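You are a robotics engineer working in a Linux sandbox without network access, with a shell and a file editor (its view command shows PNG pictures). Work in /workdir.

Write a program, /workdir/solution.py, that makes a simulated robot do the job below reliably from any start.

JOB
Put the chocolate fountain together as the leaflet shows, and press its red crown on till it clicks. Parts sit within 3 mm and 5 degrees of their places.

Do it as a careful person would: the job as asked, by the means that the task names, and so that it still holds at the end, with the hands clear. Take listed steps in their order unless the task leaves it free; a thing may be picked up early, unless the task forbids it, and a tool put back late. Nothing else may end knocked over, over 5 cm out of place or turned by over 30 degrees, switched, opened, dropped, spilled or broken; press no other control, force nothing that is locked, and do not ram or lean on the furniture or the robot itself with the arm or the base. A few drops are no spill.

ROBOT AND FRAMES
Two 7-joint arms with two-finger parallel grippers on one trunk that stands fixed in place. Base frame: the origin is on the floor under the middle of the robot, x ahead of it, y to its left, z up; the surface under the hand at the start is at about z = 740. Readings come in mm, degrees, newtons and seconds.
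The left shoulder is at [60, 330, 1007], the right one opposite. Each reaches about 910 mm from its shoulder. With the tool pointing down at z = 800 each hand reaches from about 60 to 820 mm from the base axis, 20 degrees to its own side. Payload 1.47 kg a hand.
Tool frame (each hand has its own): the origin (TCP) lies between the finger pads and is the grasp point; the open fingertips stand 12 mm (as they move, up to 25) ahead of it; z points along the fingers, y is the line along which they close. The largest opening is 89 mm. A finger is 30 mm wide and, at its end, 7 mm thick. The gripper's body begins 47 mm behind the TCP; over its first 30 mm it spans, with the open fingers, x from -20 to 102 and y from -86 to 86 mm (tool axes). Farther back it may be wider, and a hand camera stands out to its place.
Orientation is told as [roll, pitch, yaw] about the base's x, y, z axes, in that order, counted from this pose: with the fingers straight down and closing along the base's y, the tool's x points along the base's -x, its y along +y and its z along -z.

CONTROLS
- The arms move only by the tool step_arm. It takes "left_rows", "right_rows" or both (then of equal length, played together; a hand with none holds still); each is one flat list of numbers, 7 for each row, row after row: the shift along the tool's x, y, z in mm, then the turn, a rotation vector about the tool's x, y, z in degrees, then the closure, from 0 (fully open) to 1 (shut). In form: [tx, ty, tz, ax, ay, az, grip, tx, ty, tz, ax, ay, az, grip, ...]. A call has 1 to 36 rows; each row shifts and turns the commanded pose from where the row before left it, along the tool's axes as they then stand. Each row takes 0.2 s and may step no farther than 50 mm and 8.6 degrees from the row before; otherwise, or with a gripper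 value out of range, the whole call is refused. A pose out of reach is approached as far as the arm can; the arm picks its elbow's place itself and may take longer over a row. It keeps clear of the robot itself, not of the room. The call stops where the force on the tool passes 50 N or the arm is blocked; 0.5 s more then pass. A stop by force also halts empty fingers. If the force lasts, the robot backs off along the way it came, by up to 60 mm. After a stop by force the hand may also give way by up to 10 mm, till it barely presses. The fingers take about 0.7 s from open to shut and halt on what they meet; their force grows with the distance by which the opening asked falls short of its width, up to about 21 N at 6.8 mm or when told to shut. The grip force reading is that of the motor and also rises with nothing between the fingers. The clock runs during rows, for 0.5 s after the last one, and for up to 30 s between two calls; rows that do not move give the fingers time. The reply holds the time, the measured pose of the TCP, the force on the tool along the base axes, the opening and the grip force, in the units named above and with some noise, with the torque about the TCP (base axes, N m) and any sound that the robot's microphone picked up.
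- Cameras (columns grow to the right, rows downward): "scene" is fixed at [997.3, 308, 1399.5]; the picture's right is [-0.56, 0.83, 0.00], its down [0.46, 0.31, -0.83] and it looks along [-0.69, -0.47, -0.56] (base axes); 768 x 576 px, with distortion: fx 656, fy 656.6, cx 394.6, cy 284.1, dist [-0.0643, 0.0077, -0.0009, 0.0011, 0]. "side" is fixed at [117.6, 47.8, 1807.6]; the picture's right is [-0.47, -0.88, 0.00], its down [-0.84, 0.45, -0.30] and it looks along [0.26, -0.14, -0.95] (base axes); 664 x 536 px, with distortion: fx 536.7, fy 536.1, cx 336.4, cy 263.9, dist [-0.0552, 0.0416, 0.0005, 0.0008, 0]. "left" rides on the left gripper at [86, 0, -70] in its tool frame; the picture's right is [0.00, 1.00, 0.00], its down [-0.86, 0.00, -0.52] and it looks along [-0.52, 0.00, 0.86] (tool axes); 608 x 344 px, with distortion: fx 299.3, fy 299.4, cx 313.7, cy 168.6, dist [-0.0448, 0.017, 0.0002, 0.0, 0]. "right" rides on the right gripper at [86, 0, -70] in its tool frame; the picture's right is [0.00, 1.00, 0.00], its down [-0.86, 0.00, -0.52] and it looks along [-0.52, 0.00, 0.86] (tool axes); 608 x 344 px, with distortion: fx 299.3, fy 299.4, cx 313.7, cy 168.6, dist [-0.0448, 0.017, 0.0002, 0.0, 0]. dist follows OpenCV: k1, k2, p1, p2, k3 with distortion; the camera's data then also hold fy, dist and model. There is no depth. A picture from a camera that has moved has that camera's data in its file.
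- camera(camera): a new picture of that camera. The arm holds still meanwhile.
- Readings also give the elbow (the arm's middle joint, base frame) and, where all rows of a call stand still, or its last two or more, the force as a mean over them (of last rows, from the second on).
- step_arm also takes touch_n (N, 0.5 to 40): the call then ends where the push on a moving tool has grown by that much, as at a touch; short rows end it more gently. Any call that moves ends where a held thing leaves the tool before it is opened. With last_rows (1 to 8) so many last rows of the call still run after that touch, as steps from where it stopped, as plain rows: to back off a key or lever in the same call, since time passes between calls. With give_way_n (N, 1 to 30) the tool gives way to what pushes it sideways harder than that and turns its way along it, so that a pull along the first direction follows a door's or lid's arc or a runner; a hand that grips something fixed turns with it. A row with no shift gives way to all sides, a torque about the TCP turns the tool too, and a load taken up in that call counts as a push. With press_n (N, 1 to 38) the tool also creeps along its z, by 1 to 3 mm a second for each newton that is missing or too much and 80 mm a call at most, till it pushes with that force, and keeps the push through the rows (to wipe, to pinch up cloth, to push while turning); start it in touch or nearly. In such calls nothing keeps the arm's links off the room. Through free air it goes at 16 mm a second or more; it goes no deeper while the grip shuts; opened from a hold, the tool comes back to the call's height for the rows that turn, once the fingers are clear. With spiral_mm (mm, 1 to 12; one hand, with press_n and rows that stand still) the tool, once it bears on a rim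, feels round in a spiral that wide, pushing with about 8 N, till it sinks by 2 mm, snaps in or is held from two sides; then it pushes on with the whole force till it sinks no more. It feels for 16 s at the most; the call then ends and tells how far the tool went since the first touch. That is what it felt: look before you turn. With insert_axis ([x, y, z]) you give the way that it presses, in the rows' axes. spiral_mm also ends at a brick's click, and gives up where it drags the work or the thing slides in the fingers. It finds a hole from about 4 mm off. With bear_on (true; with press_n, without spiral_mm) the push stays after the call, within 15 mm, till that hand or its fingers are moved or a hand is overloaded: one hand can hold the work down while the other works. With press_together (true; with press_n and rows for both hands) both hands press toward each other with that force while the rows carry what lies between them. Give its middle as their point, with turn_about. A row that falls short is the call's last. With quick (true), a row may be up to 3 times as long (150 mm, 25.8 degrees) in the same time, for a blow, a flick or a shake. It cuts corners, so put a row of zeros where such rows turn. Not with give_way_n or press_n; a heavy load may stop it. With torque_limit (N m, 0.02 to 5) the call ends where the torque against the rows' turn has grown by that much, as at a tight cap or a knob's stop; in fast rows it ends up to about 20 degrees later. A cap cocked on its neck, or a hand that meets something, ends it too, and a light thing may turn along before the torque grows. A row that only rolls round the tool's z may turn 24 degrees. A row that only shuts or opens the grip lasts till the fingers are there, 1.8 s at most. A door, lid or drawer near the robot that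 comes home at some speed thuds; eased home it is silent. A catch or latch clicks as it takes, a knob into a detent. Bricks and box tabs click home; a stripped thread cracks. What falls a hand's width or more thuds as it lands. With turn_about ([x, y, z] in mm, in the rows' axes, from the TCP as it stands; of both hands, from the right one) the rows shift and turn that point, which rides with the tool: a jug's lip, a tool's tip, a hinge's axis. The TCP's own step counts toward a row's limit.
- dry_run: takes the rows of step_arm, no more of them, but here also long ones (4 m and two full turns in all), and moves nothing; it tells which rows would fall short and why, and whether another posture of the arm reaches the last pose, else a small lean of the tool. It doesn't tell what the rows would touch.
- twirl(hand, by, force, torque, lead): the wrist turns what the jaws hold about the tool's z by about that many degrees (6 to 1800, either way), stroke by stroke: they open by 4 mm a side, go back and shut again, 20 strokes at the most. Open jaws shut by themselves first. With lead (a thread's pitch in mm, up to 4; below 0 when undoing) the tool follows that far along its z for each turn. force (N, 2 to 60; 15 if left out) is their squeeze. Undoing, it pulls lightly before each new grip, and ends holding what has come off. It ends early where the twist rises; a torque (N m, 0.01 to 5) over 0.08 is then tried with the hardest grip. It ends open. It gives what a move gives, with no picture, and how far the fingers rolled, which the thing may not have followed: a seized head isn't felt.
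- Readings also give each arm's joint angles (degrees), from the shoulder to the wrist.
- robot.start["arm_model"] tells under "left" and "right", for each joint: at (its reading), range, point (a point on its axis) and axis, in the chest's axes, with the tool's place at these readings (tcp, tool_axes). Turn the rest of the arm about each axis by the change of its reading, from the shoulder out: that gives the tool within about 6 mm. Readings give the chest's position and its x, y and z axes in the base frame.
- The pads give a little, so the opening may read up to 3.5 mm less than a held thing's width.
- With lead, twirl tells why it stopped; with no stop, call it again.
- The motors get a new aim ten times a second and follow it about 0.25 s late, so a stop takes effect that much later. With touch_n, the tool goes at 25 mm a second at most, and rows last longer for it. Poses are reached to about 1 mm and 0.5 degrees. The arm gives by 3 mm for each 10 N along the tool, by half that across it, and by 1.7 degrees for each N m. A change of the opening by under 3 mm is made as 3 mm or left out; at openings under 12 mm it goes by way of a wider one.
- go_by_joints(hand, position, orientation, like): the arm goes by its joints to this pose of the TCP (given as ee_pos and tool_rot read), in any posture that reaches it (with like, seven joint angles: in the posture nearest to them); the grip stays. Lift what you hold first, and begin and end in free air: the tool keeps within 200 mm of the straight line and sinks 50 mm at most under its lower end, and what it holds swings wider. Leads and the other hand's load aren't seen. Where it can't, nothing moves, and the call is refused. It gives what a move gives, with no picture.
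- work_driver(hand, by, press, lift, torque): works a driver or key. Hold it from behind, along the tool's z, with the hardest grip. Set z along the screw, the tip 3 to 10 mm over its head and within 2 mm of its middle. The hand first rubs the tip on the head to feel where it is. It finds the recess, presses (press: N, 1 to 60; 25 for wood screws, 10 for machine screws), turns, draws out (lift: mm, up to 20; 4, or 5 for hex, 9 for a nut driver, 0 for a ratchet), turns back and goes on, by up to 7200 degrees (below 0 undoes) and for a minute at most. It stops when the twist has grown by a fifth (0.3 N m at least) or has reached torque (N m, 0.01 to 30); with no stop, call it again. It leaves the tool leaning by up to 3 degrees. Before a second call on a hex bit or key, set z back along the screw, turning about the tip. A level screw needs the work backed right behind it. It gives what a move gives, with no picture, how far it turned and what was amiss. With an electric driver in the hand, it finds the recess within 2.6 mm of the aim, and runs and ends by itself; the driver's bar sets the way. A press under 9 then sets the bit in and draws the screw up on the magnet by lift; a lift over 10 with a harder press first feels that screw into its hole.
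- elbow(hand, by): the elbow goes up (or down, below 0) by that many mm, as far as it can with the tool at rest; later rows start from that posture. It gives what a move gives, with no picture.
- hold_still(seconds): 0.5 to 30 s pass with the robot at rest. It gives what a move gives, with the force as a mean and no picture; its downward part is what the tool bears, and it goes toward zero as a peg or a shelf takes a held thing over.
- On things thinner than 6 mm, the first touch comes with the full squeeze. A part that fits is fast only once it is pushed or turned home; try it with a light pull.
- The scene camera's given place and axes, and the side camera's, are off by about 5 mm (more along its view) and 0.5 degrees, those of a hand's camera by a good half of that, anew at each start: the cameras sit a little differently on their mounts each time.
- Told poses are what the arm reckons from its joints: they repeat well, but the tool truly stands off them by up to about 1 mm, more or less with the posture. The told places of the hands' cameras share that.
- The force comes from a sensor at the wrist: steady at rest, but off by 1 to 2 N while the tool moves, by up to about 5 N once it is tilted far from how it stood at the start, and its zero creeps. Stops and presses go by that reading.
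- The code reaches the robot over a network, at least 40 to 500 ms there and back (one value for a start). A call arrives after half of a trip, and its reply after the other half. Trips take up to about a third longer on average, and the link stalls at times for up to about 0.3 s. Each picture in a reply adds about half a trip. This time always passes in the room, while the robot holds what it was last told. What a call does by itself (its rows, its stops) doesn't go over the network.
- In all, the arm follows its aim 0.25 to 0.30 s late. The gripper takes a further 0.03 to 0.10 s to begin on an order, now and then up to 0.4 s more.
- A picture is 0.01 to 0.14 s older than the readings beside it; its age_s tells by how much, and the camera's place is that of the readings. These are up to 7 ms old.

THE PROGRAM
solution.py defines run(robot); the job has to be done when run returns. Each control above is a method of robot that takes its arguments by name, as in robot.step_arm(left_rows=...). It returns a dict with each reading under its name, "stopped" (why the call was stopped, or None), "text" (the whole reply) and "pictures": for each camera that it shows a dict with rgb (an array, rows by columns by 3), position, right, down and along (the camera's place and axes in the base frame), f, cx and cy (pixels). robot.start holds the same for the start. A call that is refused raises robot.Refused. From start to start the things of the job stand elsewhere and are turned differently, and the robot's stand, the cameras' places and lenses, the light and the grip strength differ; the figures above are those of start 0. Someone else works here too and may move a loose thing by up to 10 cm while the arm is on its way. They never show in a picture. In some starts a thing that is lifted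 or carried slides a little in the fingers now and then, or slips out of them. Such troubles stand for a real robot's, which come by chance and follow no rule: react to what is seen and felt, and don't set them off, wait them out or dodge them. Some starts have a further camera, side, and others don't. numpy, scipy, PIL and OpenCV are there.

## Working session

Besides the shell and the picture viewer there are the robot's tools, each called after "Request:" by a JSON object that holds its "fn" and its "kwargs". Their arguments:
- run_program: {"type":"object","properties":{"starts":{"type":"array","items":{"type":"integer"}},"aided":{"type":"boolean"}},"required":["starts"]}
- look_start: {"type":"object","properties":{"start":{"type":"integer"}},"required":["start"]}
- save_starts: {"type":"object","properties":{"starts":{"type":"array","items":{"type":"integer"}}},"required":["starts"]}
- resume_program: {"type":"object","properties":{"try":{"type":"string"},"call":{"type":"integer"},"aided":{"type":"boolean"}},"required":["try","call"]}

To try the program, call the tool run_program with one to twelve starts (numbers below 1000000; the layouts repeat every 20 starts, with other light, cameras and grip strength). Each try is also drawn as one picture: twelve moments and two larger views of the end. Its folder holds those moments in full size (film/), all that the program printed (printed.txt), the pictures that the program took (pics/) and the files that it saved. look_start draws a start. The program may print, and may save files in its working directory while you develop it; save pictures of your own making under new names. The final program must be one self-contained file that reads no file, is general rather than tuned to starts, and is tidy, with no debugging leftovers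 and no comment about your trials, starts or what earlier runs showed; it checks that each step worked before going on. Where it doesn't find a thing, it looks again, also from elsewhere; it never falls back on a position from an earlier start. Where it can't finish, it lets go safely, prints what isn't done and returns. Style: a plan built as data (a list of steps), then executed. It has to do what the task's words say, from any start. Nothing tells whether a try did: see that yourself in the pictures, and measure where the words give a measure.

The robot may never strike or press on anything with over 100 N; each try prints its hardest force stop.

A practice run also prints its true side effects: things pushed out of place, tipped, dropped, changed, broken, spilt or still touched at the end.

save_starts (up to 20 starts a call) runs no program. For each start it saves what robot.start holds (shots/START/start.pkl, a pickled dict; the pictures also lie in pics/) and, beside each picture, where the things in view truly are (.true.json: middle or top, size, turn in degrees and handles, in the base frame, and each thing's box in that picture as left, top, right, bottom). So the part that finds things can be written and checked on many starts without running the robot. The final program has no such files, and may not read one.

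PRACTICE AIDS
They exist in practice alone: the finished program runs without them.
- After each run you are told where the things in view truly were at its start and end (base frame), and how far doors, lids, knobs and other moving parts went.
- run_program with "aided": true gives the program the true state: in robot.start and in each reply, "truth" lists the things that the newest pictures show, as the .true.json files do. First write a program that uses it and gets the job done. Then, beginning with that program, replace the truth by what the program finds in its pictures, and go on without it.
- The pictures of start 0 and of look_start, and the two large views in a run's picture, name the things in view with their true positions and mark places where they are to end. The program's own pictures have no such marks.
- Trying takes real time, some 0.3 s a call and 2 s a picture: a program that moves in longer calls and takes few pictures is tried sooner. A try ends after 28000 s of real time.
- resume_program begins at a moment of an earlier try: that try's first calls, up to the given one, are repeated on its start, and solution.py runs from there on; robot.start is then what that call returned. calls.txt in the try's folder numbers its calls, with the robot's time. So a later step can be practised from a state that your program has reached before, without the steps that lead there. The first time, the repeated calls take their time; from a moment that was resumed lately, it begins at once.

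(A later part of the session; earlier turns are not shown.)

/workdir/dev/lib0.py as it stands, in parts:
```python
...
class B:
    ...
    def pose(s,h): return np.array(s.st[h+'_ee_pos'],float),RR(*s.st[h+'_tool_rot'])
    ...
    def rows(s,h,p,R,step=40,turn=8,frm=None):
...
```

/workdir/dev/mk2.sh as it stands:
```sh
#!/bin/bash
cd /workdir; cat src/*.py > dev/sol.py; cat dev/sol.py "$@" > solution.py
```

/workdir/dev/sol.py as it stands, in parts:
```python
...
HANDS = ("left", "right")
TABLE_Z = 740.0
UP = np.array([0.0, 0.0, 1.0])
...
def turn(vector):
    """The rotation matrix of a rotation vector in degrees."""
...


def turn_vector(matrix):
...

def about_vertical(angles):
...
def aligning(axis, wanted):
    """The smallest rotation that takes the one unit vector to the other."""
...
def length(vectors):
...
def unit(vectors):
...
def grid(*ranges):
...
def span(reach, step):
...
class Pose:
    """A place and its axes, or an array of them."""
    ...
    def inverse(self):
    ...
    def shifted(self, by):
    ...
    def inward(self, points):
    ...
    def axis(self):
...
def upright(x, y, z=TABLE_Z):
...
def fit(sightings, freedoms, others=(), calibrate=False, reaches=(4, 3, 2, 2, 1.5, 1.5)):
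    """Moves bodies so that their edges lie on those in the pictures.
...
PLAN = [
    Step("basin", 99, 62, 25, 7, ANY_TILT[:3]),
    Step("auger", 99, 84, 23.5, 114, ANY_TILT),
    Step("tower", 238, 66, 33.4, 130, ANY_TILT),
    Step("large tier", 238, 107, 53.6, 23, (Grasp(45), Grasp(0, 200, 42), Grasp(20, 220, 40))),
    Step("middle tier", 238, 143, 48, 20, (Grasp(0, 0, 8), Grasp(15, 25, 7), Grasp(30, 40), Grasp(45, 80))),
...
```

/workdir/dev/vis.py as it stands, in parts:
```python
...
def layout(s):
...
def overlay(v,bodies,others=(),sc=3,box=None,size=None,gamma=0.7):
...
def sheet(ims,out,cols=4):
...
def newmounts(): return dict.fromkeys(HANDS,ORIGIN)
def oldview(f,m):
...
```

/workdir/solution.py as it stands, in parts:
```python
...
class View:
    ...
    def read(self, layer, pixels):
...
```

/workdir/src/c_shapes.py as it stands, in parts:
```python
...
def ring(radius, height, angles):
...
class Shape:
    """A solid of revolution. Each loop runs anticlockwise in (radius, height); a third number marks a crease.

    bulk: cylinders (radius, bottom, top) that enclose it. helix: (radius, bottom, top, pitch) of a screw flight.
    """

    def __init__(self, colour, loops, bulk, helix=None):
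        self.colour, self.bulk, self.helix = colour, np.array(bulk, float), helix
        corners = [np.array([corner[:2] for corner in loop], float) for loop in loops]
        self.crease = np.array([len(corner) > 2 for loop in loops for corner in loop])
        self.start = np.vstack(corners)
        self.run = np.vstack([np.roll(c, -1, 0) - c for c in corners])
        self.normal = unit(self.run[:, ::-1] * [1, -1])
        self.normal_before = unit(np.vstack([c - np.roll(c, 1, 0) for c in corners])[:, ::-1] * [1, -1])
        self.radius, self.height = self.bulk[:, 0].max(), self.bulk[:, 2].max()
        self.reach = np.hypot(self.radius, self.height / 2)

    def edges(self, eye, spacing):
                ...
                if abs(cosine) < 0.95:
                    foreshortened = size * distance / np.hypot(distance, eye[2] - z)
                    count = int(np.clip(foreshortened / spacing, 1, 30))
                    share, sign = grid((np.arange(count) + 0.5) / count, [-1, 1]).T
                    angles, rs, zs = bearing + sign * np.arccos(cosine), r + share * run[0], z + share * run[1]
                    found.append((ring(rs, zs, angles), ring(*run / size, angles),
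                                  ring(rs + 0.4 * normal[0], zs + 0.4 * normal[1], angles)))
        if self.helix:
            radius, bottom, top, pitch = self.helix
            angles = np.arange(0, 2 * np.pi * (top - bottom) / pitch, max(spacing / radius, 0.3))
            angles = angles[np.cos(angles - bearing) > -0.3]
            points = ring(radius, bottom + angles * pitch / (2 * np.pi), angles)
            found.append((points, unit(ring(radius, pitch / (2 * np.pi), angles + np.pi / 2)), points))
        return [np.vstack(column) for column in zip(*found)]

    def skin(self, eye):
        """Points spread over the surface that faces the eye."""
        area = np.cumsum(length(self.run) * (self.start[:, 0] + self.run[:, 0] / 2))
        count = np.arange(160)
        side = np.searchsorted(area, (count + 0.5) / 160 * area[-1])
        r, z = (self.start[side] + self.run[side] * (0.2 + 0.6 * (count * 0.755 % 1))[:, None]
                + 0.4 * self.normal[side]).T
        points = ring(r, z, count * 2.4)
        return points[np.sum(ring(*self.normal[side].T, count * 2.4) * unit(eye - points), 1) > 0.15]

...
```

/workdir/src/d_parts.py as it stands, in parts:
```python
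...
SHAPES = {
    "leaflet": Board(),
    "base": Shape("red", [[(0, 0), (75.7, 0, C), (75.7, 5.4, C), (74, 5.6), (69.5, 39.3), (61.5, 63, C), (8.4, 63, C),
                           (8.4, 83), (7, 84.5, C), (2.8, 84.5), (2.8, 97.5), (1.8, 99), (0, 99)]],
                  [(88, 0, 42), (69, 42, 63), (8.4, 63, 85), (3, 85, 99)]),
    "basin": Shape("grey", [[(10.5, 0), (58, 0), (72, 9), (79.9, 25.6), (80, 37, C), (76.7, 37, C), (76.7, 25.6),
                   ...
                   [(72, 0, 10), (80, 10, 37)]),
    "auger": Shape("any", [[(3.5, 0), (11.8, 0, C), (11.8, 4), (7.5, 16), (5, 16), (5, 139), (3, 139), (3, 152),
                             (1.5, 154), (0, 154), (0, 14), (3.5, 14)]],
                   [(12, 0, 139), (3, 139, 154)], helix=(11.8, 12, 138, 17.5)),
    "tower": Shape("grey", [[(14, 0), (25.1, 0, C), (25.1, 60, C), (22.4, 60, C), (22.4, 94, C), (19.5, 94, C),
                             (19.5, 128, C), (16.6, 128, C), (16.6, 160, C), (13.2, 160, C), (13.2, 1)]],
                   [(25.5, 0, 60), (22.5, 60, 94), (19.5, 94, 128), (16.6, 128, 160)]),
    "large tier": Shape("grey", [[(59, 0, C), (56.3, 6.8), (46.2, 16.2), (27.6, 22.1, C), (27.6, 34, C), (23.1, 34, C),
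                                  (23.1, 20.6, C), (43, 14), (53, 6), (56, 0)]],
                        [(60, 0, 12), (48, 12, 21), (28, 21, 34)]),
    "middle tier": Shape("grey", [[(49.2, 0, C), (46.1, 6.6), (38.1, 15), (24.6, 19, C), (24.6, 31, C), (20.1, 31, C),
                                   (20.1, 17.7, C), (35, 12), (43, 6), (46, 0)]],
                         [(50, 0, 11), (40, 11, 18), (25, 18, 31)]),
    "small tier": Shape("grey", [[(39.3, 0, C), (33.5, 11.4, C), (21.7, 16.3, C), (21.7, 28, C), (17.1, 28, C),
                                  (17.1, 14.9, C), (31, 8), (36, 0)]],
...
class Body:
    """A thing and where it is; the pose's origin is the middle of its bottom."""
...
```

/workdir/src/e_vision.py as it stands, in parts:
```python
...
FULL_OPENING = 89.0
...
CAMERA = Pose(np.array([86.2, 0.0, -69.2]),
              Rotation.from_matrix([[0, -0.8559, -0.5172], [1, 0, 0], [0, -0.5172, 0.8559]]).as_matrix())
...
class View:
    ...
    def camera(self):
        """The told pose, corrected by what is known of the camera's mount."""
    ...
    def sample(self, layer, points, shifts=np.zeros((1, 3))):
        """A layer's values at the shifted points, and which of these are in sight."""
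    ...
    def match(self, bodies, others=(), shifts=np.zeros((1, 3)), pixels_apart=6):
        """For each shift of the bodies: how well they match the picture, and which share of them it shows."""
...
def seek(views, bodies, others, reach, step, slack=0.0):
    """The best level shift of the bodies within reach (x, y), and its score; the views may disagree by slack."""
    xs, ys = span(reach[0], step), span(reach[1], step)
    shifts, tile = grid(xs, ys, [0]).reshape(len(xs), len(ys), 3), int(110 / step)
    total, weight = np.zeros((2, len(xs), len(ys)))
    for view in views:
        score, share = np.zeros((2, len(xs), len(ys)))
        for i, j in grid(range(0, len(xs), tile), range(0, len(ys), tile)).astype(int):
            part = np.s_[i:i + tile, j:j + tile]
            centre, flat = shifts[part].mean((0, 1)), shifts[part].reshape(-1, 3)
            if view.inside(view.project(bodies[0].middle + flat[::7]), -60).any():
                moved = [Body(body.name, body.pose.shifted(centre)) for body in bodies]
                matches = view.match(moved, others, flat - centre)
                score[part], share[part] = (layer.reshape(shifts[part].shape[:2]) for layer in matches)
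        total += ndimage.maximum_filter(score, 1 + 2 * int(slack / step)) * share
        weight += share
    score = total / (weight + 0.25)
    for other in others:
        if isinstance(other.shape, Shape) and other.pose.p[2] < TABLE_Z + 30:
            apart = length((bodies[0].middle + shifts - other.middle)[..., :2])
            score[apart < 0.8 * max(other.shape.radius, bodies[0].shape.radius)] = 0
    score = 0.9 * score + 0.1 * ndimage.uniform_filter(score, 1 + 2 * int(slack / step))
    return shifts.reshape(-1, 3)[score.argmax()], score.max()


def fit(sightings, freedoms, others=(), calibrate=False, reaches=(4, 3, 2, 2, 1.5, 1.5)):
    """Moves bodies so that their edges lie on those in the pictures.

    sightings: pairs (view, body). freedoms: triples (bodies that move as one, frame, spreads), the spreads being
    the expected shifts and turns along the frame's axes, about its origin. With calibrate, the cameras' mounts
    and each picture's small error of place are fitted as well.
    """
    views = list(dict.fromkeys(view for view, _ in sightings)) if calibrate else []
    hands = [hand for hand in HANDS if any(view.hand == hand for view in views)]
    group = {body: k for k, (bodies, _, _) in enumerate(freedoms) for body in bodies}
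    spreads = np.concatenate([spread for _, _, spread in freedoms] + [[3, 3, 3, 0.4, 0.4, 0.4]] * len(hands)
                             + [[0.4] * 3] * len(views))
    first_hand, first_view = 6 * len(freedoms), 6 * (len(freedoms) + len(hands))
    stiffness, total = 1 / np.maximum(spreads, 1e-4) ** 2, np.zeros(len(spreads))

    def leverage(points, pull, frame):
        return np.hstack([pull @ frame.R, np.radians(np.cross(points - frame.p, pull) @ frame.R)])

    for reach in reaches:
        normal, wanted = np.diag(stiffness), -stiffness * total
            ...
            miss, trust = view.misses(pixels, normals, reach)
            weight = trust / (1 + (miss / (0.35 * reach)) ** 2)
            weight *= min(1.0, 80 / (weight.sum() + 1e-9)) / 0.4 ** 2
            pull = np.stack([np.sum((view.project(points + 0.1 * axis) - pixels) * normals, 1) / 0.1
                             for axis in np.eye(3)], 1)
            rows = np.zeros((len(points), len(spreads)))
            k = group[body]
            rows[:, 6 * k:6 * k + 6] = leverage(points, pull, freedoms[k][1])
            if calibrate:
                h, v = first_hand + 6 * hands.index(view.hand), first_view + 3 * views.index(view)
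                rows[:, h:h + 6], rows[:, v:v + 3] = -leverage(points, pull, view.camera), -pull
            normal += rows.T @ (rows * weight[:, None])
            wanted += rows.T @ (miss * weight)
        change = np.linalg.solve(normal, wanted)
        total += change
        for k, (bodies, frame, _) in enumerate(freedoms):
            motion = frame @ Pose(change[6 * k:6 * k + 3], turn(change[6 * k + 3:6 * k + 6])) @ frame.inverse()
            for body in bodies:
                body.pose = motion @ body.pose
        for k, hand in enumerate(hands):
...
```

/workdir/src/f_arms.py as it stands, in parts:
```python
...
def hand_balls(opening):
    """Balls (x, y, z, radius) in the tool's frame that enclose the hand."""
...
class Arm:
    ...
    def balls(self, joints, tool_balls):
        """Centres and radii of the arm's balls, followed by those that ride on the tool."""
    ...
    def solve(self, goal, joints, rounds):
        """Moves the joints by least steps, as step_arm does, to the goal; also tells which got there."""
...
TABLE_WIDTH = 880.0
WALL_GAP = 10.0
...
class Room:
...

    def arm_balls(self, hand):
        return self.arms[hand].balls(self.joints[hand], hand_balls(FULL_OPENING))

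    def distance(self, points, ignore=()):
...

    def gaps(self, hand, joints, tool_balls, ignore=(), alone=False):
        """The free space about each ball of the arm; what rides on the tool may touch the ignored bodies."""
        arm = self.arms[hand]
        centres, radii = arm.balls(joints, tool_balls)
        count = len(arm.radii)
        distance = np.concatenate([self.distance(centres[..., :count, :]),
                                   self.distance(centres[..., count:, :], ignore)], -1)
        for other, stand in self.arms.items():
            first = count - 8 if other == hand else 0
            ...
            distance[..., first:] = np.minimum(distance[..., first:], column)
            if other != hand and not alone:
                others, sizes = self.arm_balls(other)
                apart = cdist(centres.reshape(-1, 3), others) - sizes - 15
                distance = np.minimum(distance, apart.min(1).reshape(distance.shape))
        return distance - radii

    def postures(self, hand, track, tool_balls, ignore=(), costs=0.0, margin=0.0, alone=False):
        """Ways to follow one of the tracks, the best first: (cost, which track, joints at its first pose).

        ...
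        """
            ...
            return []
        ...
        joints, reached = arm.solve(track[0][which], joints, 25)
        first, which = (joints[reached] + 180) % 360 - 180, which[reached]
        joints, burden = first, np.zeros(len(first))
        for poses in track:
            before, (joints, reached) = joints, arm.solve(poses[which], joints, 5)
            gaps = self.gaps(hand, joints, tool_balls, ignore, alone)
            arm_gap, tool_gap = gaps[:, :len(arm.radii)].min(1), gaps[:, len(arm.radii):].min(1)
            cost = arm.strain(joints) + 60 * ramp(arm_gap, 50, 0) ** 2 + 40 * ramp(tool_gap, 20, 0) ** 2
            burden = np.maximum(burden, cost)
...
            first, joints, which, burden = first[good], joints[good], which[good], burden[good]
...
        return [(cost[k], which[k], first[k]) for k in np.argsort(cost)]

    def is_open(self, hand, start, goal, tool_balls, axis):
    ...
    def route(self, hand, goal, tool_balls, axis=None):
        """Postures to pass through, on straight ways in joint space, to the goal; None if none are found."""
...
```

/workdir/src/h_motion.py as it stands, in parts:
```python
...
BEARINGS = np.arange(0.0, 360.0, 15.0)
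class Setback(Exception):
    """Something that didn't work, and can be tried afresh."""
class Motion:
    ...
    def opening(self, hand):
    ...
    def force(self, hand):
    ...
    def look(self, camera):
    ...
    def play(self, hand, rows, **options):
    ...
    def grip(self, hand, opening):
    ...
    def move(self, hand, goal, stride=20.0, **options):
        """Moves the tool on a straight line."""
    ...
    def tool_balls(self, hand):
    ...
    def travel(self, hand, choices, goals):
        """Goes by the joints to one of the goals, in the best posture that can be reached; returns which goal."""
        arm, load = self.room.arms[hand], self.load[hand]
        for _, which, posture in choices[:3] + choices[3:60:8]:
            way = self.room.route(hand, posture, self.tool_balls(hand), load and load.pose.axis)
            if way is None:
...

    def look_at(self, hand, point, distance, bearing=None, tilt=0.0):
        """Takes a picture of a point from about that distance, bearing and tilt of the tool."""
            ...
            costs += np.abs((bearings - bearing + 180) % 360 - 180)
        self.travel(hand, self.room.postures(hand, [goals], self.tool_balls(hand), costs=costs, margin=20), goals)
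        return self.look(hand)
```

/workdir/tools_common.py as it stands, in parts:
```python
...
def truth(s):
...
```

View /tmp/a.png

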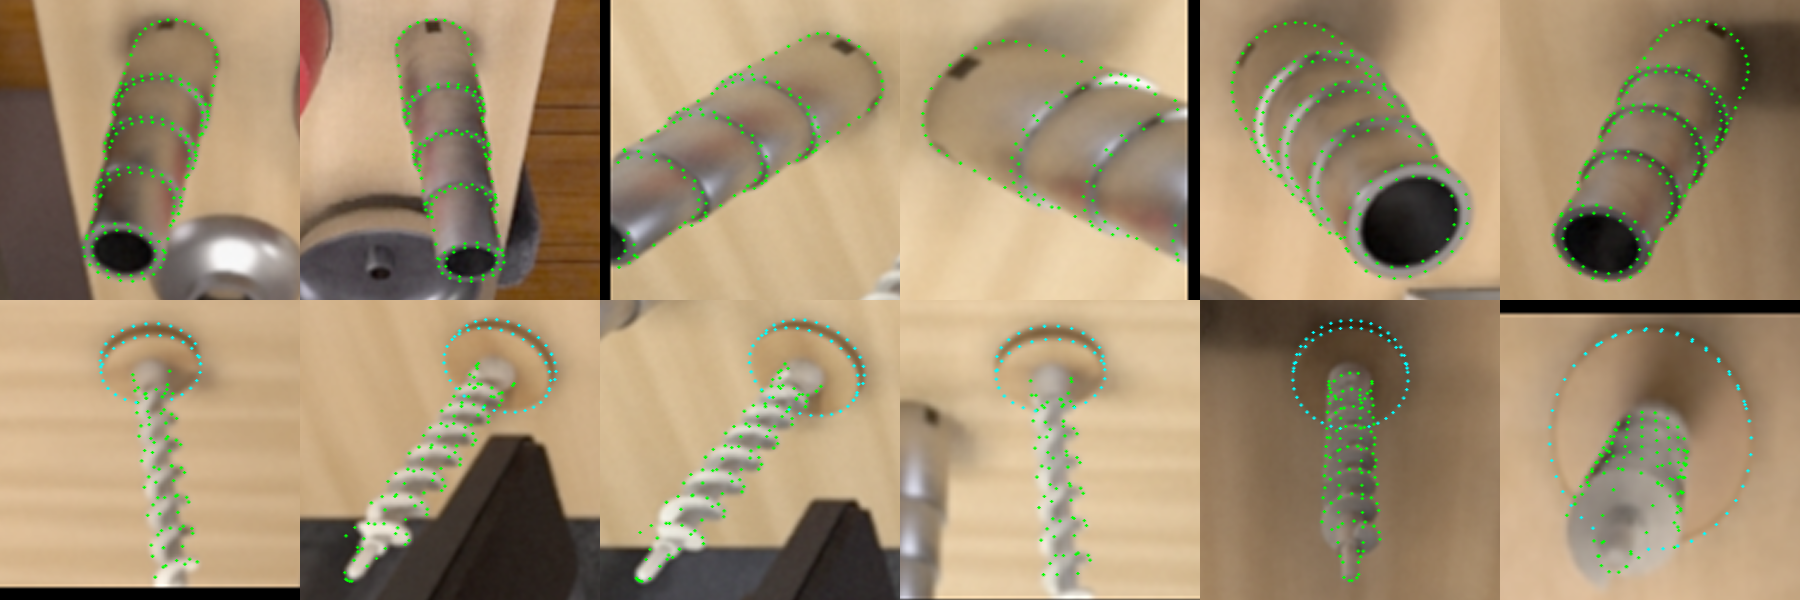

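```bash
cd /workdir/dev; cat > t3.py <<'E'
from vis import *
ims=[]
for run,s in (('003_start7',7),('004_start0',0),('007_start13',13)):
    m=newmounts(); T=layout(s)
    V=[oldview(f,m) for f in sorted(glob.glob(f'/workdir/runs/{run}/*.pkl')) if not f.split('/')[-1].startswith(('grip','sc','sd','own'))]
    sg=[(v,b) for v in V for b in T.values() if b.name not in('auger','leaflet') and length(b.middle-v.camera.p)<400 and v.match([b],T.values())[1][0]>0.3]
    fit(sg,[([b],Pose(b.pose.p,np.eye(3)),[.4,.4,0,0,0,0]) for b in T.values()],calibrate=True,reaches=(9,7,5,4,3,2,2,1.5))
    T['auger'].pose.p[:2]=T['peg'].pose.p[:2]
    c=[v for v in V if v.match([T['auger']],T.values())[1][0]>0.7 and length(T['auger'].middle-v.camera.p)<300]
    print(run,[(v.name.split('/')[-1],round(length(T['auger'].middle-v.camera.p))) for v in c])
    for v in c[:2]: ims.append(overlay(v,[T['auger']],[],size=600))
sheet(ims[:6],'/tmp/a.png',3)
E
python3 t3.py
```

```text
003_start7 [('auger_low.pkl', 177), ('auger_mid.pkl', 204), ('auger_top.pkl', 222), ('tower_low.pkl', 202), ('tower_mid.pkl', 226), ('tower_top.pkl', 258)]
004_start0 []
007_start13 [('auger1.pkl', 240)]
```

View /tmp/a.png

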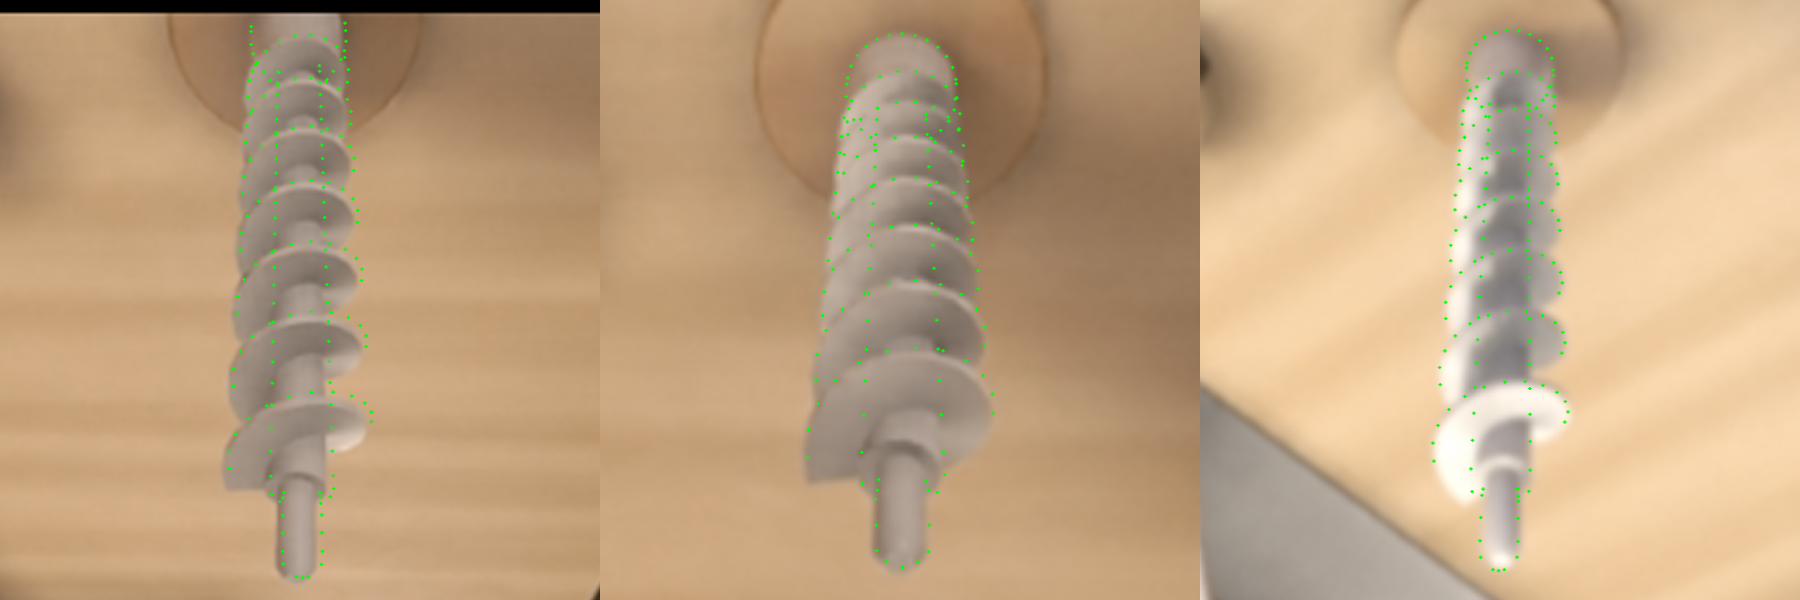

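```bash
cd /workdir; cat > dev/ed.py <<'E'
def sub(f,a,b,n=1):
    f='/workdir/src/'+f; s=open(f).read(); assert a in s,(f,a); open(f,'w').write(s.replace(a,b) if n==0 else s.replace(a,b,n))
E
cd dev; python3 - <<'E'
from ed import sub
f='c_shapes.py'
sub(f,'''            radius, bottom, top, pitch = self.helix
''','''            radius, bottom, top, pitch = self.helix
            found = [[column[np.abs(2 * line[0][:, 2] - top - bottom) > top - bottom] for column in line]
                     for line in found]
''')
sub(f,'''    def __init__(self, colour, loops, bulk, helix=None):
        self.colour, self.bulk, self.helix = colour, np.array(bulk, float), helix
''','''    def __init__(self, colour, loops, bulk, helix=None, mirror=0):
        self.colour, self.bulk, self.helix, self.mirror = colour, np.array(bulk, float), helix, mirror
''')
sub(f,'''        return points[np.sum(ring(*self.normal[side].T, count * 2.4) * unit(eye - points), 1) > 0.15]''',
'''        facing = np.sum(ring(*self.normal[side].T, count * 2.4) * unit(eye - points), 1) > 0.15
        return points[facing & (z >= self.mirror)]''')
sub(f,'''of a screw flight.
''','''of a screw flight.
    mirror: the height up to which it mirrors the table, so that its colour tells nothing.
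''')
f='d_parts.py'
sub(f,"(16.6, 128, 160)])","(16.6, 128, 160)], mirror=110)")
sub(f,"(5, 139), (3, 139)","(5, 137, C), (3, 137)"); sub(f,"helix=(11.8, 12, 138, 17.5)","helix=(11.7, 12, 135, 17.5)")
f='e_vision.py'
sub(f,"int(110 / step)","28")
sub(f,"""def fit(sightings, freedoms, others=(), calibrate=False, reaches=(4, 3, 2, 2, 1.5, 1.5)):""","""def fit(sightings, freedoms, others=(), views=(), hands=(), reaches=(4, 3, 2, 2, 1.5, 1.5)):""")
sub(f,"""about its origin. With calibrate, the cameras' mounts
    and each picture's small error of place are fitted as well.
    \"\"\"
    views = list(dict.fromkeys(view for view, _ in sightings)) if calibrate else []
    hands = [hand for hand in HANDS if any(view.hand == hand for view in views)]
""","""about its origin. The small errors of place of the given
    views, and the camera mounts of the given hands, are fitted as well.
    \"\"\"
    for view in views:
        view.offset = np.zeros(3)
""")
sub(f,"""            if calibrate:
                h, v = first_hand + 6 * hands.index(view.hand), first_view + 3 * views.index(view)
                rows[:, h:h + 6], rows[:, v:v + 3] = -leverage(points, pull, view.camera), -pull
""","""            if view.hand in hands:
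                k = first_hand + 6 * hands.index(view.hand)
                rows[:, k:k + 6] = -leverage(points, pull, view.camera)
            if view in views:
                k = first_view + 3 * views.index(view)
                rows[:, k:k + 3] = -pull
""")
sub(f,"[[0.4] * 3] * len(views)","[[0.4 if hands else 1.0] * 3] * len(views)")
f='f_arms.py'
sub(f,"""    def arm_balls(self, hand):
        return self.arms[hand].balls(self.joints[hand], hand_balls(FULL_OPENING))
""","""    def arm_balls(self, hand, postures=None):
        postures = np.array([self.joints[hand]] if postures is None else postures)
        centres, radii = self.arms[hand].balls(postures, hand_balls(FULL_OPENING))
        return centres.reshape(-1, 3), np.tile(radii, len(postures))
""")
sub(f,"""tool_balls, ignore=(), alone=False):
        \"\"\"The free space about each ball of the arm; what rides on the tool may touch the ignored bodies.\"\"\"""","""tool_balls, ignore=(), avoid=None):
        \"\"\"The free space about each ball of the arm; what rides on the tool may touch the ignored bodies.

        avoid: postures of the other arm to keep clear of, in place of the one that it has.
        \"\"\"""")
sub(f,"""            if other != hand and not alone:
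                others, sizes = self.arm_balls(other)
""","""            if other != hand and (avoid is None or len(avoid)):
                others, sizes = self.arm_balls(other, avoid)
""")
sub(f,"margin=0.0, alone=False)","margin=0.0, avoid=None)")
sub(f,"joints at its first pose)","joints at each of its poses)")
sub(f,"""        first, which = (joints[reached] + 180) % 360 - 180, which[reached]
        joints, burden = first, np.zeros(len(first))
        for poses in track:
            before, (joints, reached) = joints, arm.solve(poses[which], joints, 5)
            gaps = self.gaps(hand, joints, tool_balls, ignore, alone)
""","""        ways, which = (joints[reached, None] + 180) % 360 - 180, which[reached]
        burden = np.zeros(len(which))
        for poses in track:
            joints, reached = arm.solve(poses[which], ways[:, -1], 5)
            gaps = self.gaps(hand, joints, tool_balls, ignore, avoid)
""")
sub(f,"""            good = reached & (arm_gap > 0) & (tool_gap > margin) & (np.abs(joints - before).max(1) < 45) & np.isfinite(burden)
            first, joints, which, burden = first[good], joints[good], which[good], burden[good]
        cost = burden + costs[which] + 0.12 * length(first - self.joints[hand])
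        return [(cost[k], which[k], first[k]) for k in np.argsort(cost)]
""","""            good = (reached & (arm_gap > 0) & (tool_gap > margin) & np.isfinite(burden)
                    & (np.abs(joints - ways[:, -1]).max(1) < 45))
            ways, which, burden = np.hstack([ways, joints[:, None]])[good], which[good], burden[good]
        cost = burden + costs[which] + 0.12 * length(ways[:, 0] - self.joints[hand])
        return [(cost[k], which[k], ways[k, 1:]) for k in np.argsort(cost)]
""")
f='h_motion.py'
sub(f,"for _, which, posture in","for _, which, postures in"); sub(f,"route(hand, posture,","route(hand, postures[0],")
sub(f,"bearing=None, tilt=0.0):","bearing=None, tilt=0.0, avoid=None):")
sub(f,"""        self.travel(hand, self.room.postures(hand, [goals], self.tool_balls(hand), costs=costs, margin=20), goals)
""","""        self.travel(hand, self.room.postures(hand, [goals], self.tool_balls(hand), (), costs, 20, avoid), goals)
""")
E
cd ..; cat > src/i_sight.py <<'E'


# ------------------------------------------------------------------------------------------------------ finding

FOUND = 0.27
LEVEL = [20, 20, 0, 0, 0, 0]
SURVEY = [(480, 260, 90, 440), (480, 230, 0, 460), (500, 60, -90, 440)]
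LOOSE_PARTS = ["base", "basin", "large tier", "middle tier", "small tier", "crown", "guide", "tower", "auger"]


def find_wall(views):
    """The wall's y, from where the table's wood ends on the right; None if that isn't in sight."""
    ys, xs = np.arange(-900, -330, 2.0), np.arange(300, 900, 10.0)
    points, evidence = grid(ys, xs, [TABLE_Z])[:, [1, 0, 2]], np.zeros(len(ys))
    for view in views:
        wood, seen = (layer.reshape(len(ys), -1) for layer in view.sample(view.colour["wood"], points))
        step = ndimage.convolve1d(wood, np.repeat([1, -1], 15) / 15, axis=0)
        evidence += np.sum(step * ndimage.minimum_filter1d(seen, 30, axis=0), 1)
    return ys[evidence.argmax()] - WALL_GAP if evidence.max() > 12 else None


def stances(name, spot):
    """The ways in which a thing may stand at a spot; each is a list of bodies."""
    standing = upright(*spot[:2])
    if name == "leaflet":
        return [[Body(name, Pose(standing.p, R))] for R in about_vertical(span(21, 3.0))]
    if name == "auger":
        return [[Body(name, Pose(standing.p + SHAPES["peg"].bulk[0, 2] * UP, R)), Body("peg", standing)]
                for R in about_vertical(np.arange(0.0, 360.0, 72.0))]
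    return [[Body(name, standing)]]


def freedom(bodies, spreads):
    """Lets the bodies move as one; a screw may also turn about its axis."""
    spin = 30 if bodies[0].shape is SHAPES["auger"] else 3 if bodies[0].shape is SHAPES["leaflet"] else 0
    return bodies, Pose(bodies[0].pose.p, np.eye(3)), np.add(spreads, [0, 0, 0, 0, 0, spin])


class Sight(Motion):
    """Finds the things and keeps track of them."""

    def __init__(self, robot):
        super().__init__(robot)
        self.bodies, self.stack = self.room.bodies, []

    def others(self, bodies):
        names = {body.name for body in bodies}
        return [body for name, body in self.bodies.items() if name not in names]

    def search(self, views, choices, reach, slack=0.0):
        """The choice of bodies, shifted within reach, that best matches the views, and its score."""
        nearest = min(length(view.camera.p - choices[0][0].middle) / view.focal[0] for view in views)
        step = np.clip(2.7 * nearest, 1.0, 5.0) * (2 if choices[0][0].name == "leaflet" else 1)
        others = self.others(choices[0])
        results = [seek(views, bodies, others, reach, step, slack) for bodies in choices]
        best = max(range(len(choices)), key=lambda k: results[k][1])
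        return [Body(body.name, body.pose.shifted(results[best][0])) for body in choices[best]], results[best][1]

    def survey(self):
        """Finds the wall and all things on the table, and how each hand's camera sits on its mount."""
        room = self.room
        first = [self.view(camera) for camera in self.state["pictures"]]
        room.wall, room.floor = find_wall(first) or room.wall, TABLE_Z + 250
        middle = room.wall + WALL_GAP + TABLE_WIDTH / 2
        views = [self.look_at(hand, np.array([x, middle + arm.side * y, TABLE_Z]), distance, arm.side * bearing)
                 for hand, arm in room.arms.items() for x, y, bearing, distance in SURVEY]
        room.wall = find_wall(views) or room.wall
        for name in ["leaflet"] + LOOSE_PARTS:
            spot, reach = ((800, middle), (160, 260)) if name == "leaflet" else ((560, middle), (350, 450))
            bodies, score = self.search(views + first * (name == "leaflet"), stances(name, spot), reach, slack=8)
            self.note("survey", name, bodies[0].pose.p, score)
            if score > FOUND - 0.07:
                self.bodies.update({body.name: body for body in bodies})
        self.calibrate(views, (9, 7, 5, 4, 3, 2))
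        room.floor = TABLE_Z
        base = self.bodies["base"]
        for hand, arm in room.arms.items():
            views += [self.look_at(hand, base.middle, 230, arm.side * 20),
                      self.look_at(hand, base.middle, 250, -arm.side * 90, 30)]
            self.look_at(hand, base.middle + 90 * UP, 380, -arm.side * 80, 30)
        self.calibrate(views, (9, 7, 5, 4, 3, 2, 2, 1.5, 1.5))
        self.stack = [base]

    def calibrate(self, views, reaches):
        bodies = list(self.bodies.values())
        sightings = [(view, body) for view in views for body in bodies if view.match([body], bodies)[1][0] > 0.3]
        leaflet = [body for body in bodies if body.name == "leaflet"]
        parts = [freedom([body], LEVEL) for body in bodies if body not in leaflet]
        fit([pair for pair in sightings if pair[1] not in leaflet], parts, leaflet, views, HANDS, reaches)
        fit([pair for pair in sightings if pair[1] in leaflet], [freedom([body], LEVEL) for body in leaflet],
            bodies, reaches=(8, 6, 4, 3))

    def confirm(self, views, bodies, reach=10):
        """Corrects where the bodies stand, if the views show them within reach of there."""
        moved, score = self.search(views, [bodies], (reach, reach))
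        others = self.others(bodies)
        fit([(view, body) for view in views for body in moved], [freedom(moved, [3, 3, 0, 0, 0, 0])], others)
        matches = np.array([view.match(moved, others) for view in views])[..., 0]
        score = matches[:, 0] @ matches[:, 1] / (matches[:, 1].sum() + 0.1)
        self.note("confirm", bodies[0].name, moved[0].pose.p, score, matches[:, 1])
        if score < FOUND:
            return False
        for body, found in zip(bodies, moved):
            body.pose = found.pose
        return True

    def find_again(self, hand, name, spot):
        """Looks for a part that isn't where it was, from farther and farther off."""
        self.bodies.pop(name, None)
        views = []
        for bearing, reach in ((None, 150), (0, 200), (90, 300), (-90, 450)):
            try:
                views.append(self.look_at(hand, np.array([*spot[:2], TABLE_Z]), 400, bearing))
            except Setback:
                continue
            bodies, score = self.search(views, stances(name, spot), (reach, reach))
            self.note("again", name, bodies[0].pose.p, score)
            if score > FOUND + 0.05 and self.confirm(views, bodies):
                self.bodies.update({body.name: body for body in bodies})
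                return
        raise Setback(f"the {name} can't be found")
E
cat > src/j_work.py <<'E'


# ---------------------------------------------------------------------------------------------------- assembling

HOVER = 100.0
LIFT = 70.0
ABOVE = 22.0


def other_hand(hand):
    return HANDS[1 - HANDS.index(hand)]


class Assembler(Sight):
    """Carries out the steps of the plan."""

    def note(self, *words):
        pass

    def on_axis(self, height):
        return np.array([*self.stack[0].pose.p[:2], TABLE_Z + height])

    @staticmethod
    def tools_for(held, point):
        """The tool's poses, one for each bearing, that bring the held part upright to the point."""
        return Pose(np.tile(point, (len(BEARINGS), 1)), about_vertical(BEARINGS)) @ held.inverse()

    def picking(self, hand, step, grasp, avoid=None):
        grips = self.tools_for(step.held(grasp), self.bodies[step.part].pose.p)
        track = [grips.shifted(-HOVER * grips.axis), grips, grips.shifted(LIFT * UP)]
        return self.room.postures(hand, track, hand_balls(step.opening), [step.part, "peg"], avoid=avoid), track[0]

    def placing(self, hand, step, grasp, held, avoid=None):
        track = [self.tools_for(held, self.on_axis(height)) for height in (step.entry + ABOVE, step.seat + grasp.short)]
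        ignore = [step.part] + [body.name for body in self.stack]
        return self.room.postures(hand, track, hand_balls(step.opening), ignore, avoid=avoid), track[0]

    def choose(self, step):
        """The hand and grasp that suit both ends of the way best, and the arm's postures there."""
        best, across = (np.inf,), self.bodies[step.part].pose.p[1] - self.stack[0].pose.p[1]
        for grasp in step.grasps:
            for hand, arm in self.room.arms.items():
                cost = grasp.cost + max(-arm.side * across, 0) / 8
                picks = self.picking(hand, step, grasp, [])[0] if cost < best[0] else []
                places = self.placing(hand, step, grasp, step.held(grasp), [])[0] if picks else []
                if places and cost + picks[0][0] + places[0][0] < best[0]:
                    best = cost + picks[0][0] + places[0][0], hand, grasp, np.vstack([picks[0][2], places[0][2]])
        if len(best) == 1:
            raise Setback(f"no hand can bring the {step.part} to the fountain")
        return best[1:]

    def stand_by(self, hand, avoid):
        """Puts the idle hand where it sees the fountain and is out of the other's way."""
        room, point = self.room, self.on_axis(140)
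        sight = (self.tool(hand) @ CAMERA).inward(point)
        clear = room.gaps(hand, room.joints[hand][None], self.tool_balls(hand), avoid=avoid)[0]
        if clear.min() < 10 or length(sight[:2]) > 0.25 * sight[2] or not 300 < sight[2] < 520:
            avoid = np.vstack([avoid, room.joints[other_hand(hand)]])
            self.look_at(hand, point, 380, -room.arms[hand].side * 80, 30, avoid)

    def pick(self, hand, step, grasp):
        body, held = self.bodies[step.part], step.held(grasp)
        self.grip(hand, step.opening)
        which = self.travel(hand, *self.picking(hand, step, grasp))
        for back, options in ((25, {}), (0, {"stride": 5, "touch_n": 5}), (None, None)):
            if not self.confirm([self.look(hand)], [body]):
                self.move(hand, self.tool(hand).shifted(LIFT * UP))
                self.find_again(hand, step.part, body.pose.p)
                raise Setback(f"the {step.part} isn't where it was")
            goal = self.tools_for(held, body.pose.p)[which]
            if back is not None and self.move(hand, goal.shifted(-back * goal.axis), **options):
                raise Setback(f"the hand met something on its way to the {step.part}")
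        self.note("at grip", goal.p - self.tool(hand).p)
        if length(goal.p - self.tool(hand).p) > 1.2:
            self.move(hand, goal, 3, touch_n=5)
        self.grip(hand, 0)
        self.note("closed", self.opening(hand), self.force(hand))
        if abs(self.opening(hand) - step.width) > 3.5:
            raise Setback(f"the fingers didn't get the {step.part}")
        pose = self.tool(hand).inverse() @ self.bodies.pop(step.part).pose
        self.load[hand] = Body(step.part, Pose(pose.p * [1, 0, 1], pose.R))
        self.move(hand, self.tool(hand).shifted(LIFT * UP), 8)
        self.check_held(hand, step)
        self.see_load(hand, [self.look(hand)])

    def check_held(self, hand, step):
        if abs(self.opening(hand) - step.width) > 5:
            raise Setback(f"the {step.part} has left the fingers")

    def see_load(self, hand, views, stack=()):
        """Measures how the part sits in the fingers, and where the stack stands; the first view is the hand's own."""
        load, tool = self.load[hand], views[0].tool
        pads = tool.shifted(10 * tool.axis)
        slides = grid(span(8, 1.0), [0], span(8, 1.0)) @ tool.R.T
        best = (-np.inf,)
        for pivot in span(15, 3.0):
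            pose = pads @ Pose(np.zeros(3), turn([0, pivot, 0])) @ pads.inverse() @ tool @ load.pose
            score = views[0].match([Body(load.name, pose)], (), slides)[0] - 0.01 * length(slides) - 0.005 * abs(pivot)
            best = max(best, (score.max(), pose.shifted(slides[score.argmax()])), key=lambda pair: pair[0])
        body = Body(load.name, best[1])
        freedoms = [([body], pads, [2, 0.15, 2, 0.3, 3, 0.3])] + [freedom(stack, [1, 1, 0, 0, 0, 0])] if stack else \
            [([body], pads, [2, 0.15, 2, 0.3, 3, 0.3])]
        fit([(view, seen) for view in views for seen in (body, *stack)], freedoms, self.others(stack), views[1:])
        self.note("load", load.name, best[0], (tool.inverse() @ body.pose).p - load.pose.p, body.pose.lean,
                  [view.offset for view in views[1:]])
        load.pose = tool.inverse() @ body.pose

    def carry(self, hand, step, grasp):
        load = self.load[hand]
        self.travel(hand, *self.placing(hand, step, grasp, load.pose))
        self.check_held(hand, step)
        views = [self.look(hand), self.look(other_hand(hand))]
        self.see_load(hand, views[:1])
        self.bodies[step.part] = Body(step.part, views[0].tool @ load.pose)
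        found = self.confirm(views[1:], self.stack, 6)
        del self.bodies[step.part]
        self.see_load(hand, views, self.stack)
        self.note("stack", self.stack[0].pose.p, found)

    def bring(self, hand, point, **options):
        """Moves the held part's bottom to the point, upright."""
        tool, held = self.tool(hand), self.load[hand].pose
        R = aligning(tool.R @ held.axis, UP) @ tool.R
        return self.move(hand, Pose(point - R @ held.p, R), **options)

    def bottom(self, hand):
        return (self.tool(hand) @ self.load[hand].pose).p

    def lower(self, hand, step, grasp):
        depth = step.seat + grasp.short
        self.bring(hand, self.on_axis(step.entry + 8), stride=5)
        for _ in range(12):
            height = self.bottom(hand)[2] - TABLE_Z
            stopped = self.bring(hand, self.on_axis(max(height - 35, depth - 3)), stride=5, touch_n=5)
            self.check_held(hand, step)
            left = self.bottom(hand)[2] - TABLE_Z - depth
            self.note("lower", self.bottom(hand) - self.on_axis(depth), bool(stopped), self.force(hand))
            if left < 1.5:
                return
            if stopped:
                down = self.tool(hand).R.T @ -UP
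                self.play(hand, np.zeros((3, 6)), press_n=7, give_way_n=1.5, insert_axis=down.tolist())
                self.note("press", self.bottom(hand) - self.on_axis(depth), self.force(hand), self.clicks)
        raise Setback(f"the {step.part} won't go down")

    def release(self, hand, step):
        load = self.load[hand]
        body = Body(step.part, Pose(self.on_axis(step.seat), (self.tool(hand) @ load.pose).R))
        body.pose.R = aligning(body.pose.axis, UP) @ body.pose.R
        self.grip(hand, step.opening)
        self.load[hand] = None
        tool = self.tool(hand)
        rise = max(step.entry + ABOVE - (tool @ load.pose).p[2] + TABLE_Z, 50) if step.floor < 100 else 70
        self.move(hand, tool.shifted(rise * UP), 12)
        self.bodies[step.part] = body
        self.stack.append(body)
        views = [self.look(hand), self.look(other_hand(hand))]
        self.note("seated", step.part, [view.match([body], self.others([body])) for view in views])

    def add(self, step):
        hand, grasp, postures = self.choose(step)
        self.note("choose", step.part, hand, grasp)
        self.stand_by(other_hand(hand), postures)
        self.pick(hand, step, grasp)
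        self.carry(hand, step, grasp)
        self.lower(hand, step, grasp)
        self.release(hand, step)
E
cat > dev/dbg.py <<'E'

# ---- development wrapper
import pickle, traceback
np.set_printoptions(precision=1, suppress=True, linewidth=200)
NAMES={'fountain base':'base','fountain basin':'basin','fountain auger':'auger','fountain tower':'tower','large fountain tier':'large tier','middle fountain tier':'middle tier','small fountain tier':'small tier','auger guide':'guide','fountain crown':'crown','drying peg':'peg','fountain leaflet':'leaflet'}
class Debug(Assembler):
    def __init__(self, robot):
        self.n=0; self.log=[]; self.truth={}; self.marks=[]
        super().__init__(robot); self.keep(robot.start)
        for c in robot.start['pictures']: self.log.append((c,self.small(c,robot.start)))
    def small(self,c,st):
        d={k:v for k,v in st.items() if k not in('pictures','text')}; d['pictures']={c:st['pictures'][c]}; d['n']=self.n; return d
    def keep(self,st):
        for t in st.get('truth') or []: self.truth[NAMES.get(t['name'],t['name'])]=t
    def call(self,control,**a):
        r=super().call(control,**a); self.n+=1
        if control=='camera': self.keep(self.state); self.log.append((a['camera'],self.small(a['camera'],self.state)))
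        if r and 'as much as was asked' not in r: print(self.n,control,'STOP',r[:150])
        h=re.search(r'heard:.*',self.state['text'])
        if h: print(self.n,h.group(0))
        return r
    def note(self,*w):
        def f(x):
            if isinstance(x,(float,np.floating)): return f'{x:.2f}'
            if isinstance(x,np.ndarray): return '['+' '.join(f'{v:.2f}' if abs(v)<1 else f'{v:.1f}' for v in x.ravel())+']'
            if isinstance(x,(list,tuple)): return '('+' '.join(map(f,x))+')'
            return str(x)
        s=' '.join(map(f,w))
        t=self.truth.get(w[1]) if len(w)>1 and isinstance(w[1],str) else None
        if t and w[0] in('survey','confirm','again'): s+=' err '+f(w[2][:2]-t['centre'][:2])
        if t and w[0] in('seated',): s+=f" TRUE {t['centre'][:2]} {t['foot_top_z'][0]-740} tilt {t['tilt']}"
        print(self.n,f"{self.state['clock']:.0f}s",s)
        self.marks.append((len(self.log),w[0],{n:b.pose for n,b in self.bodies.items()},{h:b and (b.name,b.pose) for h,b in self.load.items()},dict(self.mounts)))
    def save(self):
        P=lambda p:(p.p,p.R)
        pickle.dump((self.log,[(i,w,{n:P(p) for n,p in B.items()},{h:b and (b[0],P(b[1])) for h,b in Ld.items()},{h:P(p) for h,p in M.items()}) for i,w,B,Ld,M in self.marks]),open('log.pkl','wb'))
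E
cat > dev/s2.py <<'E'
def run(robot):
    a=Debug(robot)
    try:
        a.survey()
        for n,b in a.bodies.items(): a.note('survey',n,b.pose.p)
        a.note('mounts',[(p.p,turn_vector(p.R)) for p in a.mounts.values()],a.room.wall)
        for step in PLAN:
            for k in range(3):
                try: a.add(step); break
                except Setback as e:
                    print('SETBACK',e)
                    if any(a.load.values()): raise
    except Exception: print(traceback.format_exc()[-600:])
    a.save()
E
bash dev/mk2.sh dev/dbg.py dev/s2.py
```

```text
(no output)
```

Request:
{"fn": "run_program", "kwargs": {"starts": [27], "aided": true}}

```text
start 27: the program ran to its end; ended at 280 s after 200 calls; force stops 0; side effects: fountain small is still touched; picture: runs/012_start27/film.png
truly, at the start (base frame, mm): fountain base middle [424.0, -12.0, 789.0], turned -94.0 degrees; fountain basin middle [372.0, 227.0, 758.0], turned -70.0 degrees; fountain auger middle [559.0, 220.0, 827.0], turned -74.0 degrees; fountain tower middle [573.0, 105.0, 820.0], turned 92.0 degrees; large fountain tier middle [351.0, -177.0, 757.0], turned -89.0 degrees; middle fountain tier middle [360.0, -371.0, 755.0], turned -34.0 degrees; small fountain tier middle [563.0, -193.0, 754.0], turned -26.0 degrees; auger guide middle [606.0, -412.0, 756.0], turned 82.0 degrees; fountain crown middle [482.0, -329.0, 755.0], turned -9.0 degrees; drying peg middle [559.0, 220.0, 752.0], turned -74.0 degrees; fountain leaflet middle [788.0, -167.0, 873.0], turned -96.0 degrees
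truly, at the end (base frame, mm): fountain base middle [424.0, -12.0, 789.0], turned -94.0 degrees; fountain basin middle [424.0, -13.0, 820.0], turned -104.0 degrees; fountain auger middle [559.0, 220.0, 827.0], turned -74.0 degrees; fountain tower middle [425.0, -12.0, 886.0], turned 80.0 degrees; large fountain tier middle [425.0, -12.0, 865.0], turned -108.0 degrees; middle fountain tier middle [425.0, -12.0, 899.0], turned 42.0 degrees; small fountain tier middle [427.0, -13.0, 932.0], turned 6.0 degrees; auger guide middle [606.0, -412.0, 756.0], turned 82.0 degrees; fountain crown middle [482.0, -329.0, 755.0], turned -9.0 degrees; drying peg middle [559.0, 220.0, 752.0], turned -74.0 degrees; fountain leaflet middle [788.0, -167.0, 873.0], turned -96.0 degrees
alse [0.00 -0.10 0.40]
156 229s lower [0.39 0.25 24.5] False [-0.10 -0.50 -0.20]
157 231s lower [0.36 -0.48 -3.1] False [-0.30 -0.30 -0.30]
161 234s seated middle tier (([0.67] [0.68]) ([0.47] [0.76])) TRUE [423.0, -12.0] 143.0 tilt 0
161 234s choose small tier right Grasp(tilt=0, cost=0.0, short=0.0)
164 238s confirm small tier [562.2 -193.0 740.0] 0.69 [0.99] err [-0.76 -0.04]
166 240s confirm small tier [562.2 -193.0 740.0] 0.65 [1.00] err [-0.79 -0.04]
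168 242s confirm small tier [562.3 -193.4 740.0] 0.63 [1.00] err [-0.67 -0.39]
168 242s at grip [0.83 -0.89 0.70]
170 244s closed 42.00 [0.10 -0.20 0.50]
172 247s load small tier 0.65 [0.01 0.26 -0.39] 0.13 ()
176 250s load small tier 0.71 [0.03 0.04 -0.01] 0.21 ()
176 250s confirm base [422.8 -12.3 740.0] 0.55 [0.52] err [-1.2 -0.29]
176 250s load small tier 0.71 [-0.19 0.01 0.32] 0.23 ([-0.60 1.2 0.64])
176 250s stack [422.2 -11.9 740.0] True
178 254s lower [0.08 0.60 32.5] False [-0.20 -0.50 0.00]
179 256s lower [0.88 -0.70 6.2] True [0.00 -0.30 0.60]
180 257s press [1.1 -0.67 6.2] [-0.60 -1.4 7.6] 0
181 258s lower [1.2 -0.57 6.0] True [-0.40 -0.20 0.50]
182 260s press [1.5 -0.51 5.9] [-0.80 0.30 7.1] 0
183 261s lower [1.7 -0.26 5.7] True [-0.40 -0.20 0.10]
184 262s press [2.2 -1.1 5.7] [-1.0 -0.50 7.2] 0
185 263s lower [2.2 -0.99 5.7] True [-0.60 -0.60 0.80]
186 264s press [2.6 -1.2 5.6] [-1.4 0.60 7.2] 0
187 265s lower [3.1 -1.3 5.5] True [-0.60 -0.40 0.40]
188 266s press [3.1 -1.3 5.4] [-2.0 0.70 7.6] 0
189 268s lower [3.4 -1.6 5.6] True [-0.90 0.40 1.0]
190 269s press [4.0 -1.9 5.5] [-1.8 1.1 5.5] 0
191 270s lower [4.9 -1.9 5.7] True [-0.70 0.40 1.5]
192 271s press [5.3 -2.4 5.6] [-1.7 1.3 6.3] 0
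193 272s lower [5.5 -2.5 5.8] True [-0.90 0.70 2.0]
194 273s press [6.3 -3.1 5.4] [-1.5 1.1 6.2] 0
195 274s lower [5.0 -2.0 5.1] True [-1.0 -0.10 1.4]
196 276s press [4.8 -1.7 4.8] [-2.4 -0.30 6.0] 0
197 277s lower [6.0 -1.8 5.1] True [-1.0 -0.50 1.1]
198 278s press [6.6 -1.9 5.0] [-2.6 -0.80 8.0] 0
199 279s lower [4.7 -1.1 4.5] True [-1.5 -0.60 1.3]
200 280s press [4.6 -0.97 4.5] [-2.9 -0.90 6.3] 0
SETBACK the small tier won't go down
Traceback (most recent call last):
  File "solution.py", line 1225, in run
    try: a.add(step); break
         ~~~~~^^^^^^
  File "solution.py", line 1179, in add
    self.lower(hand, step, grasp)
    ~~~~~~~~~~^^^^^^^^^^^^^^^^^^^
  File "solution.py", line 1157, in lower
    raise Setback(f"the {step.part} won't go down")
<run_path>.Setback: the small tier won't go down
```

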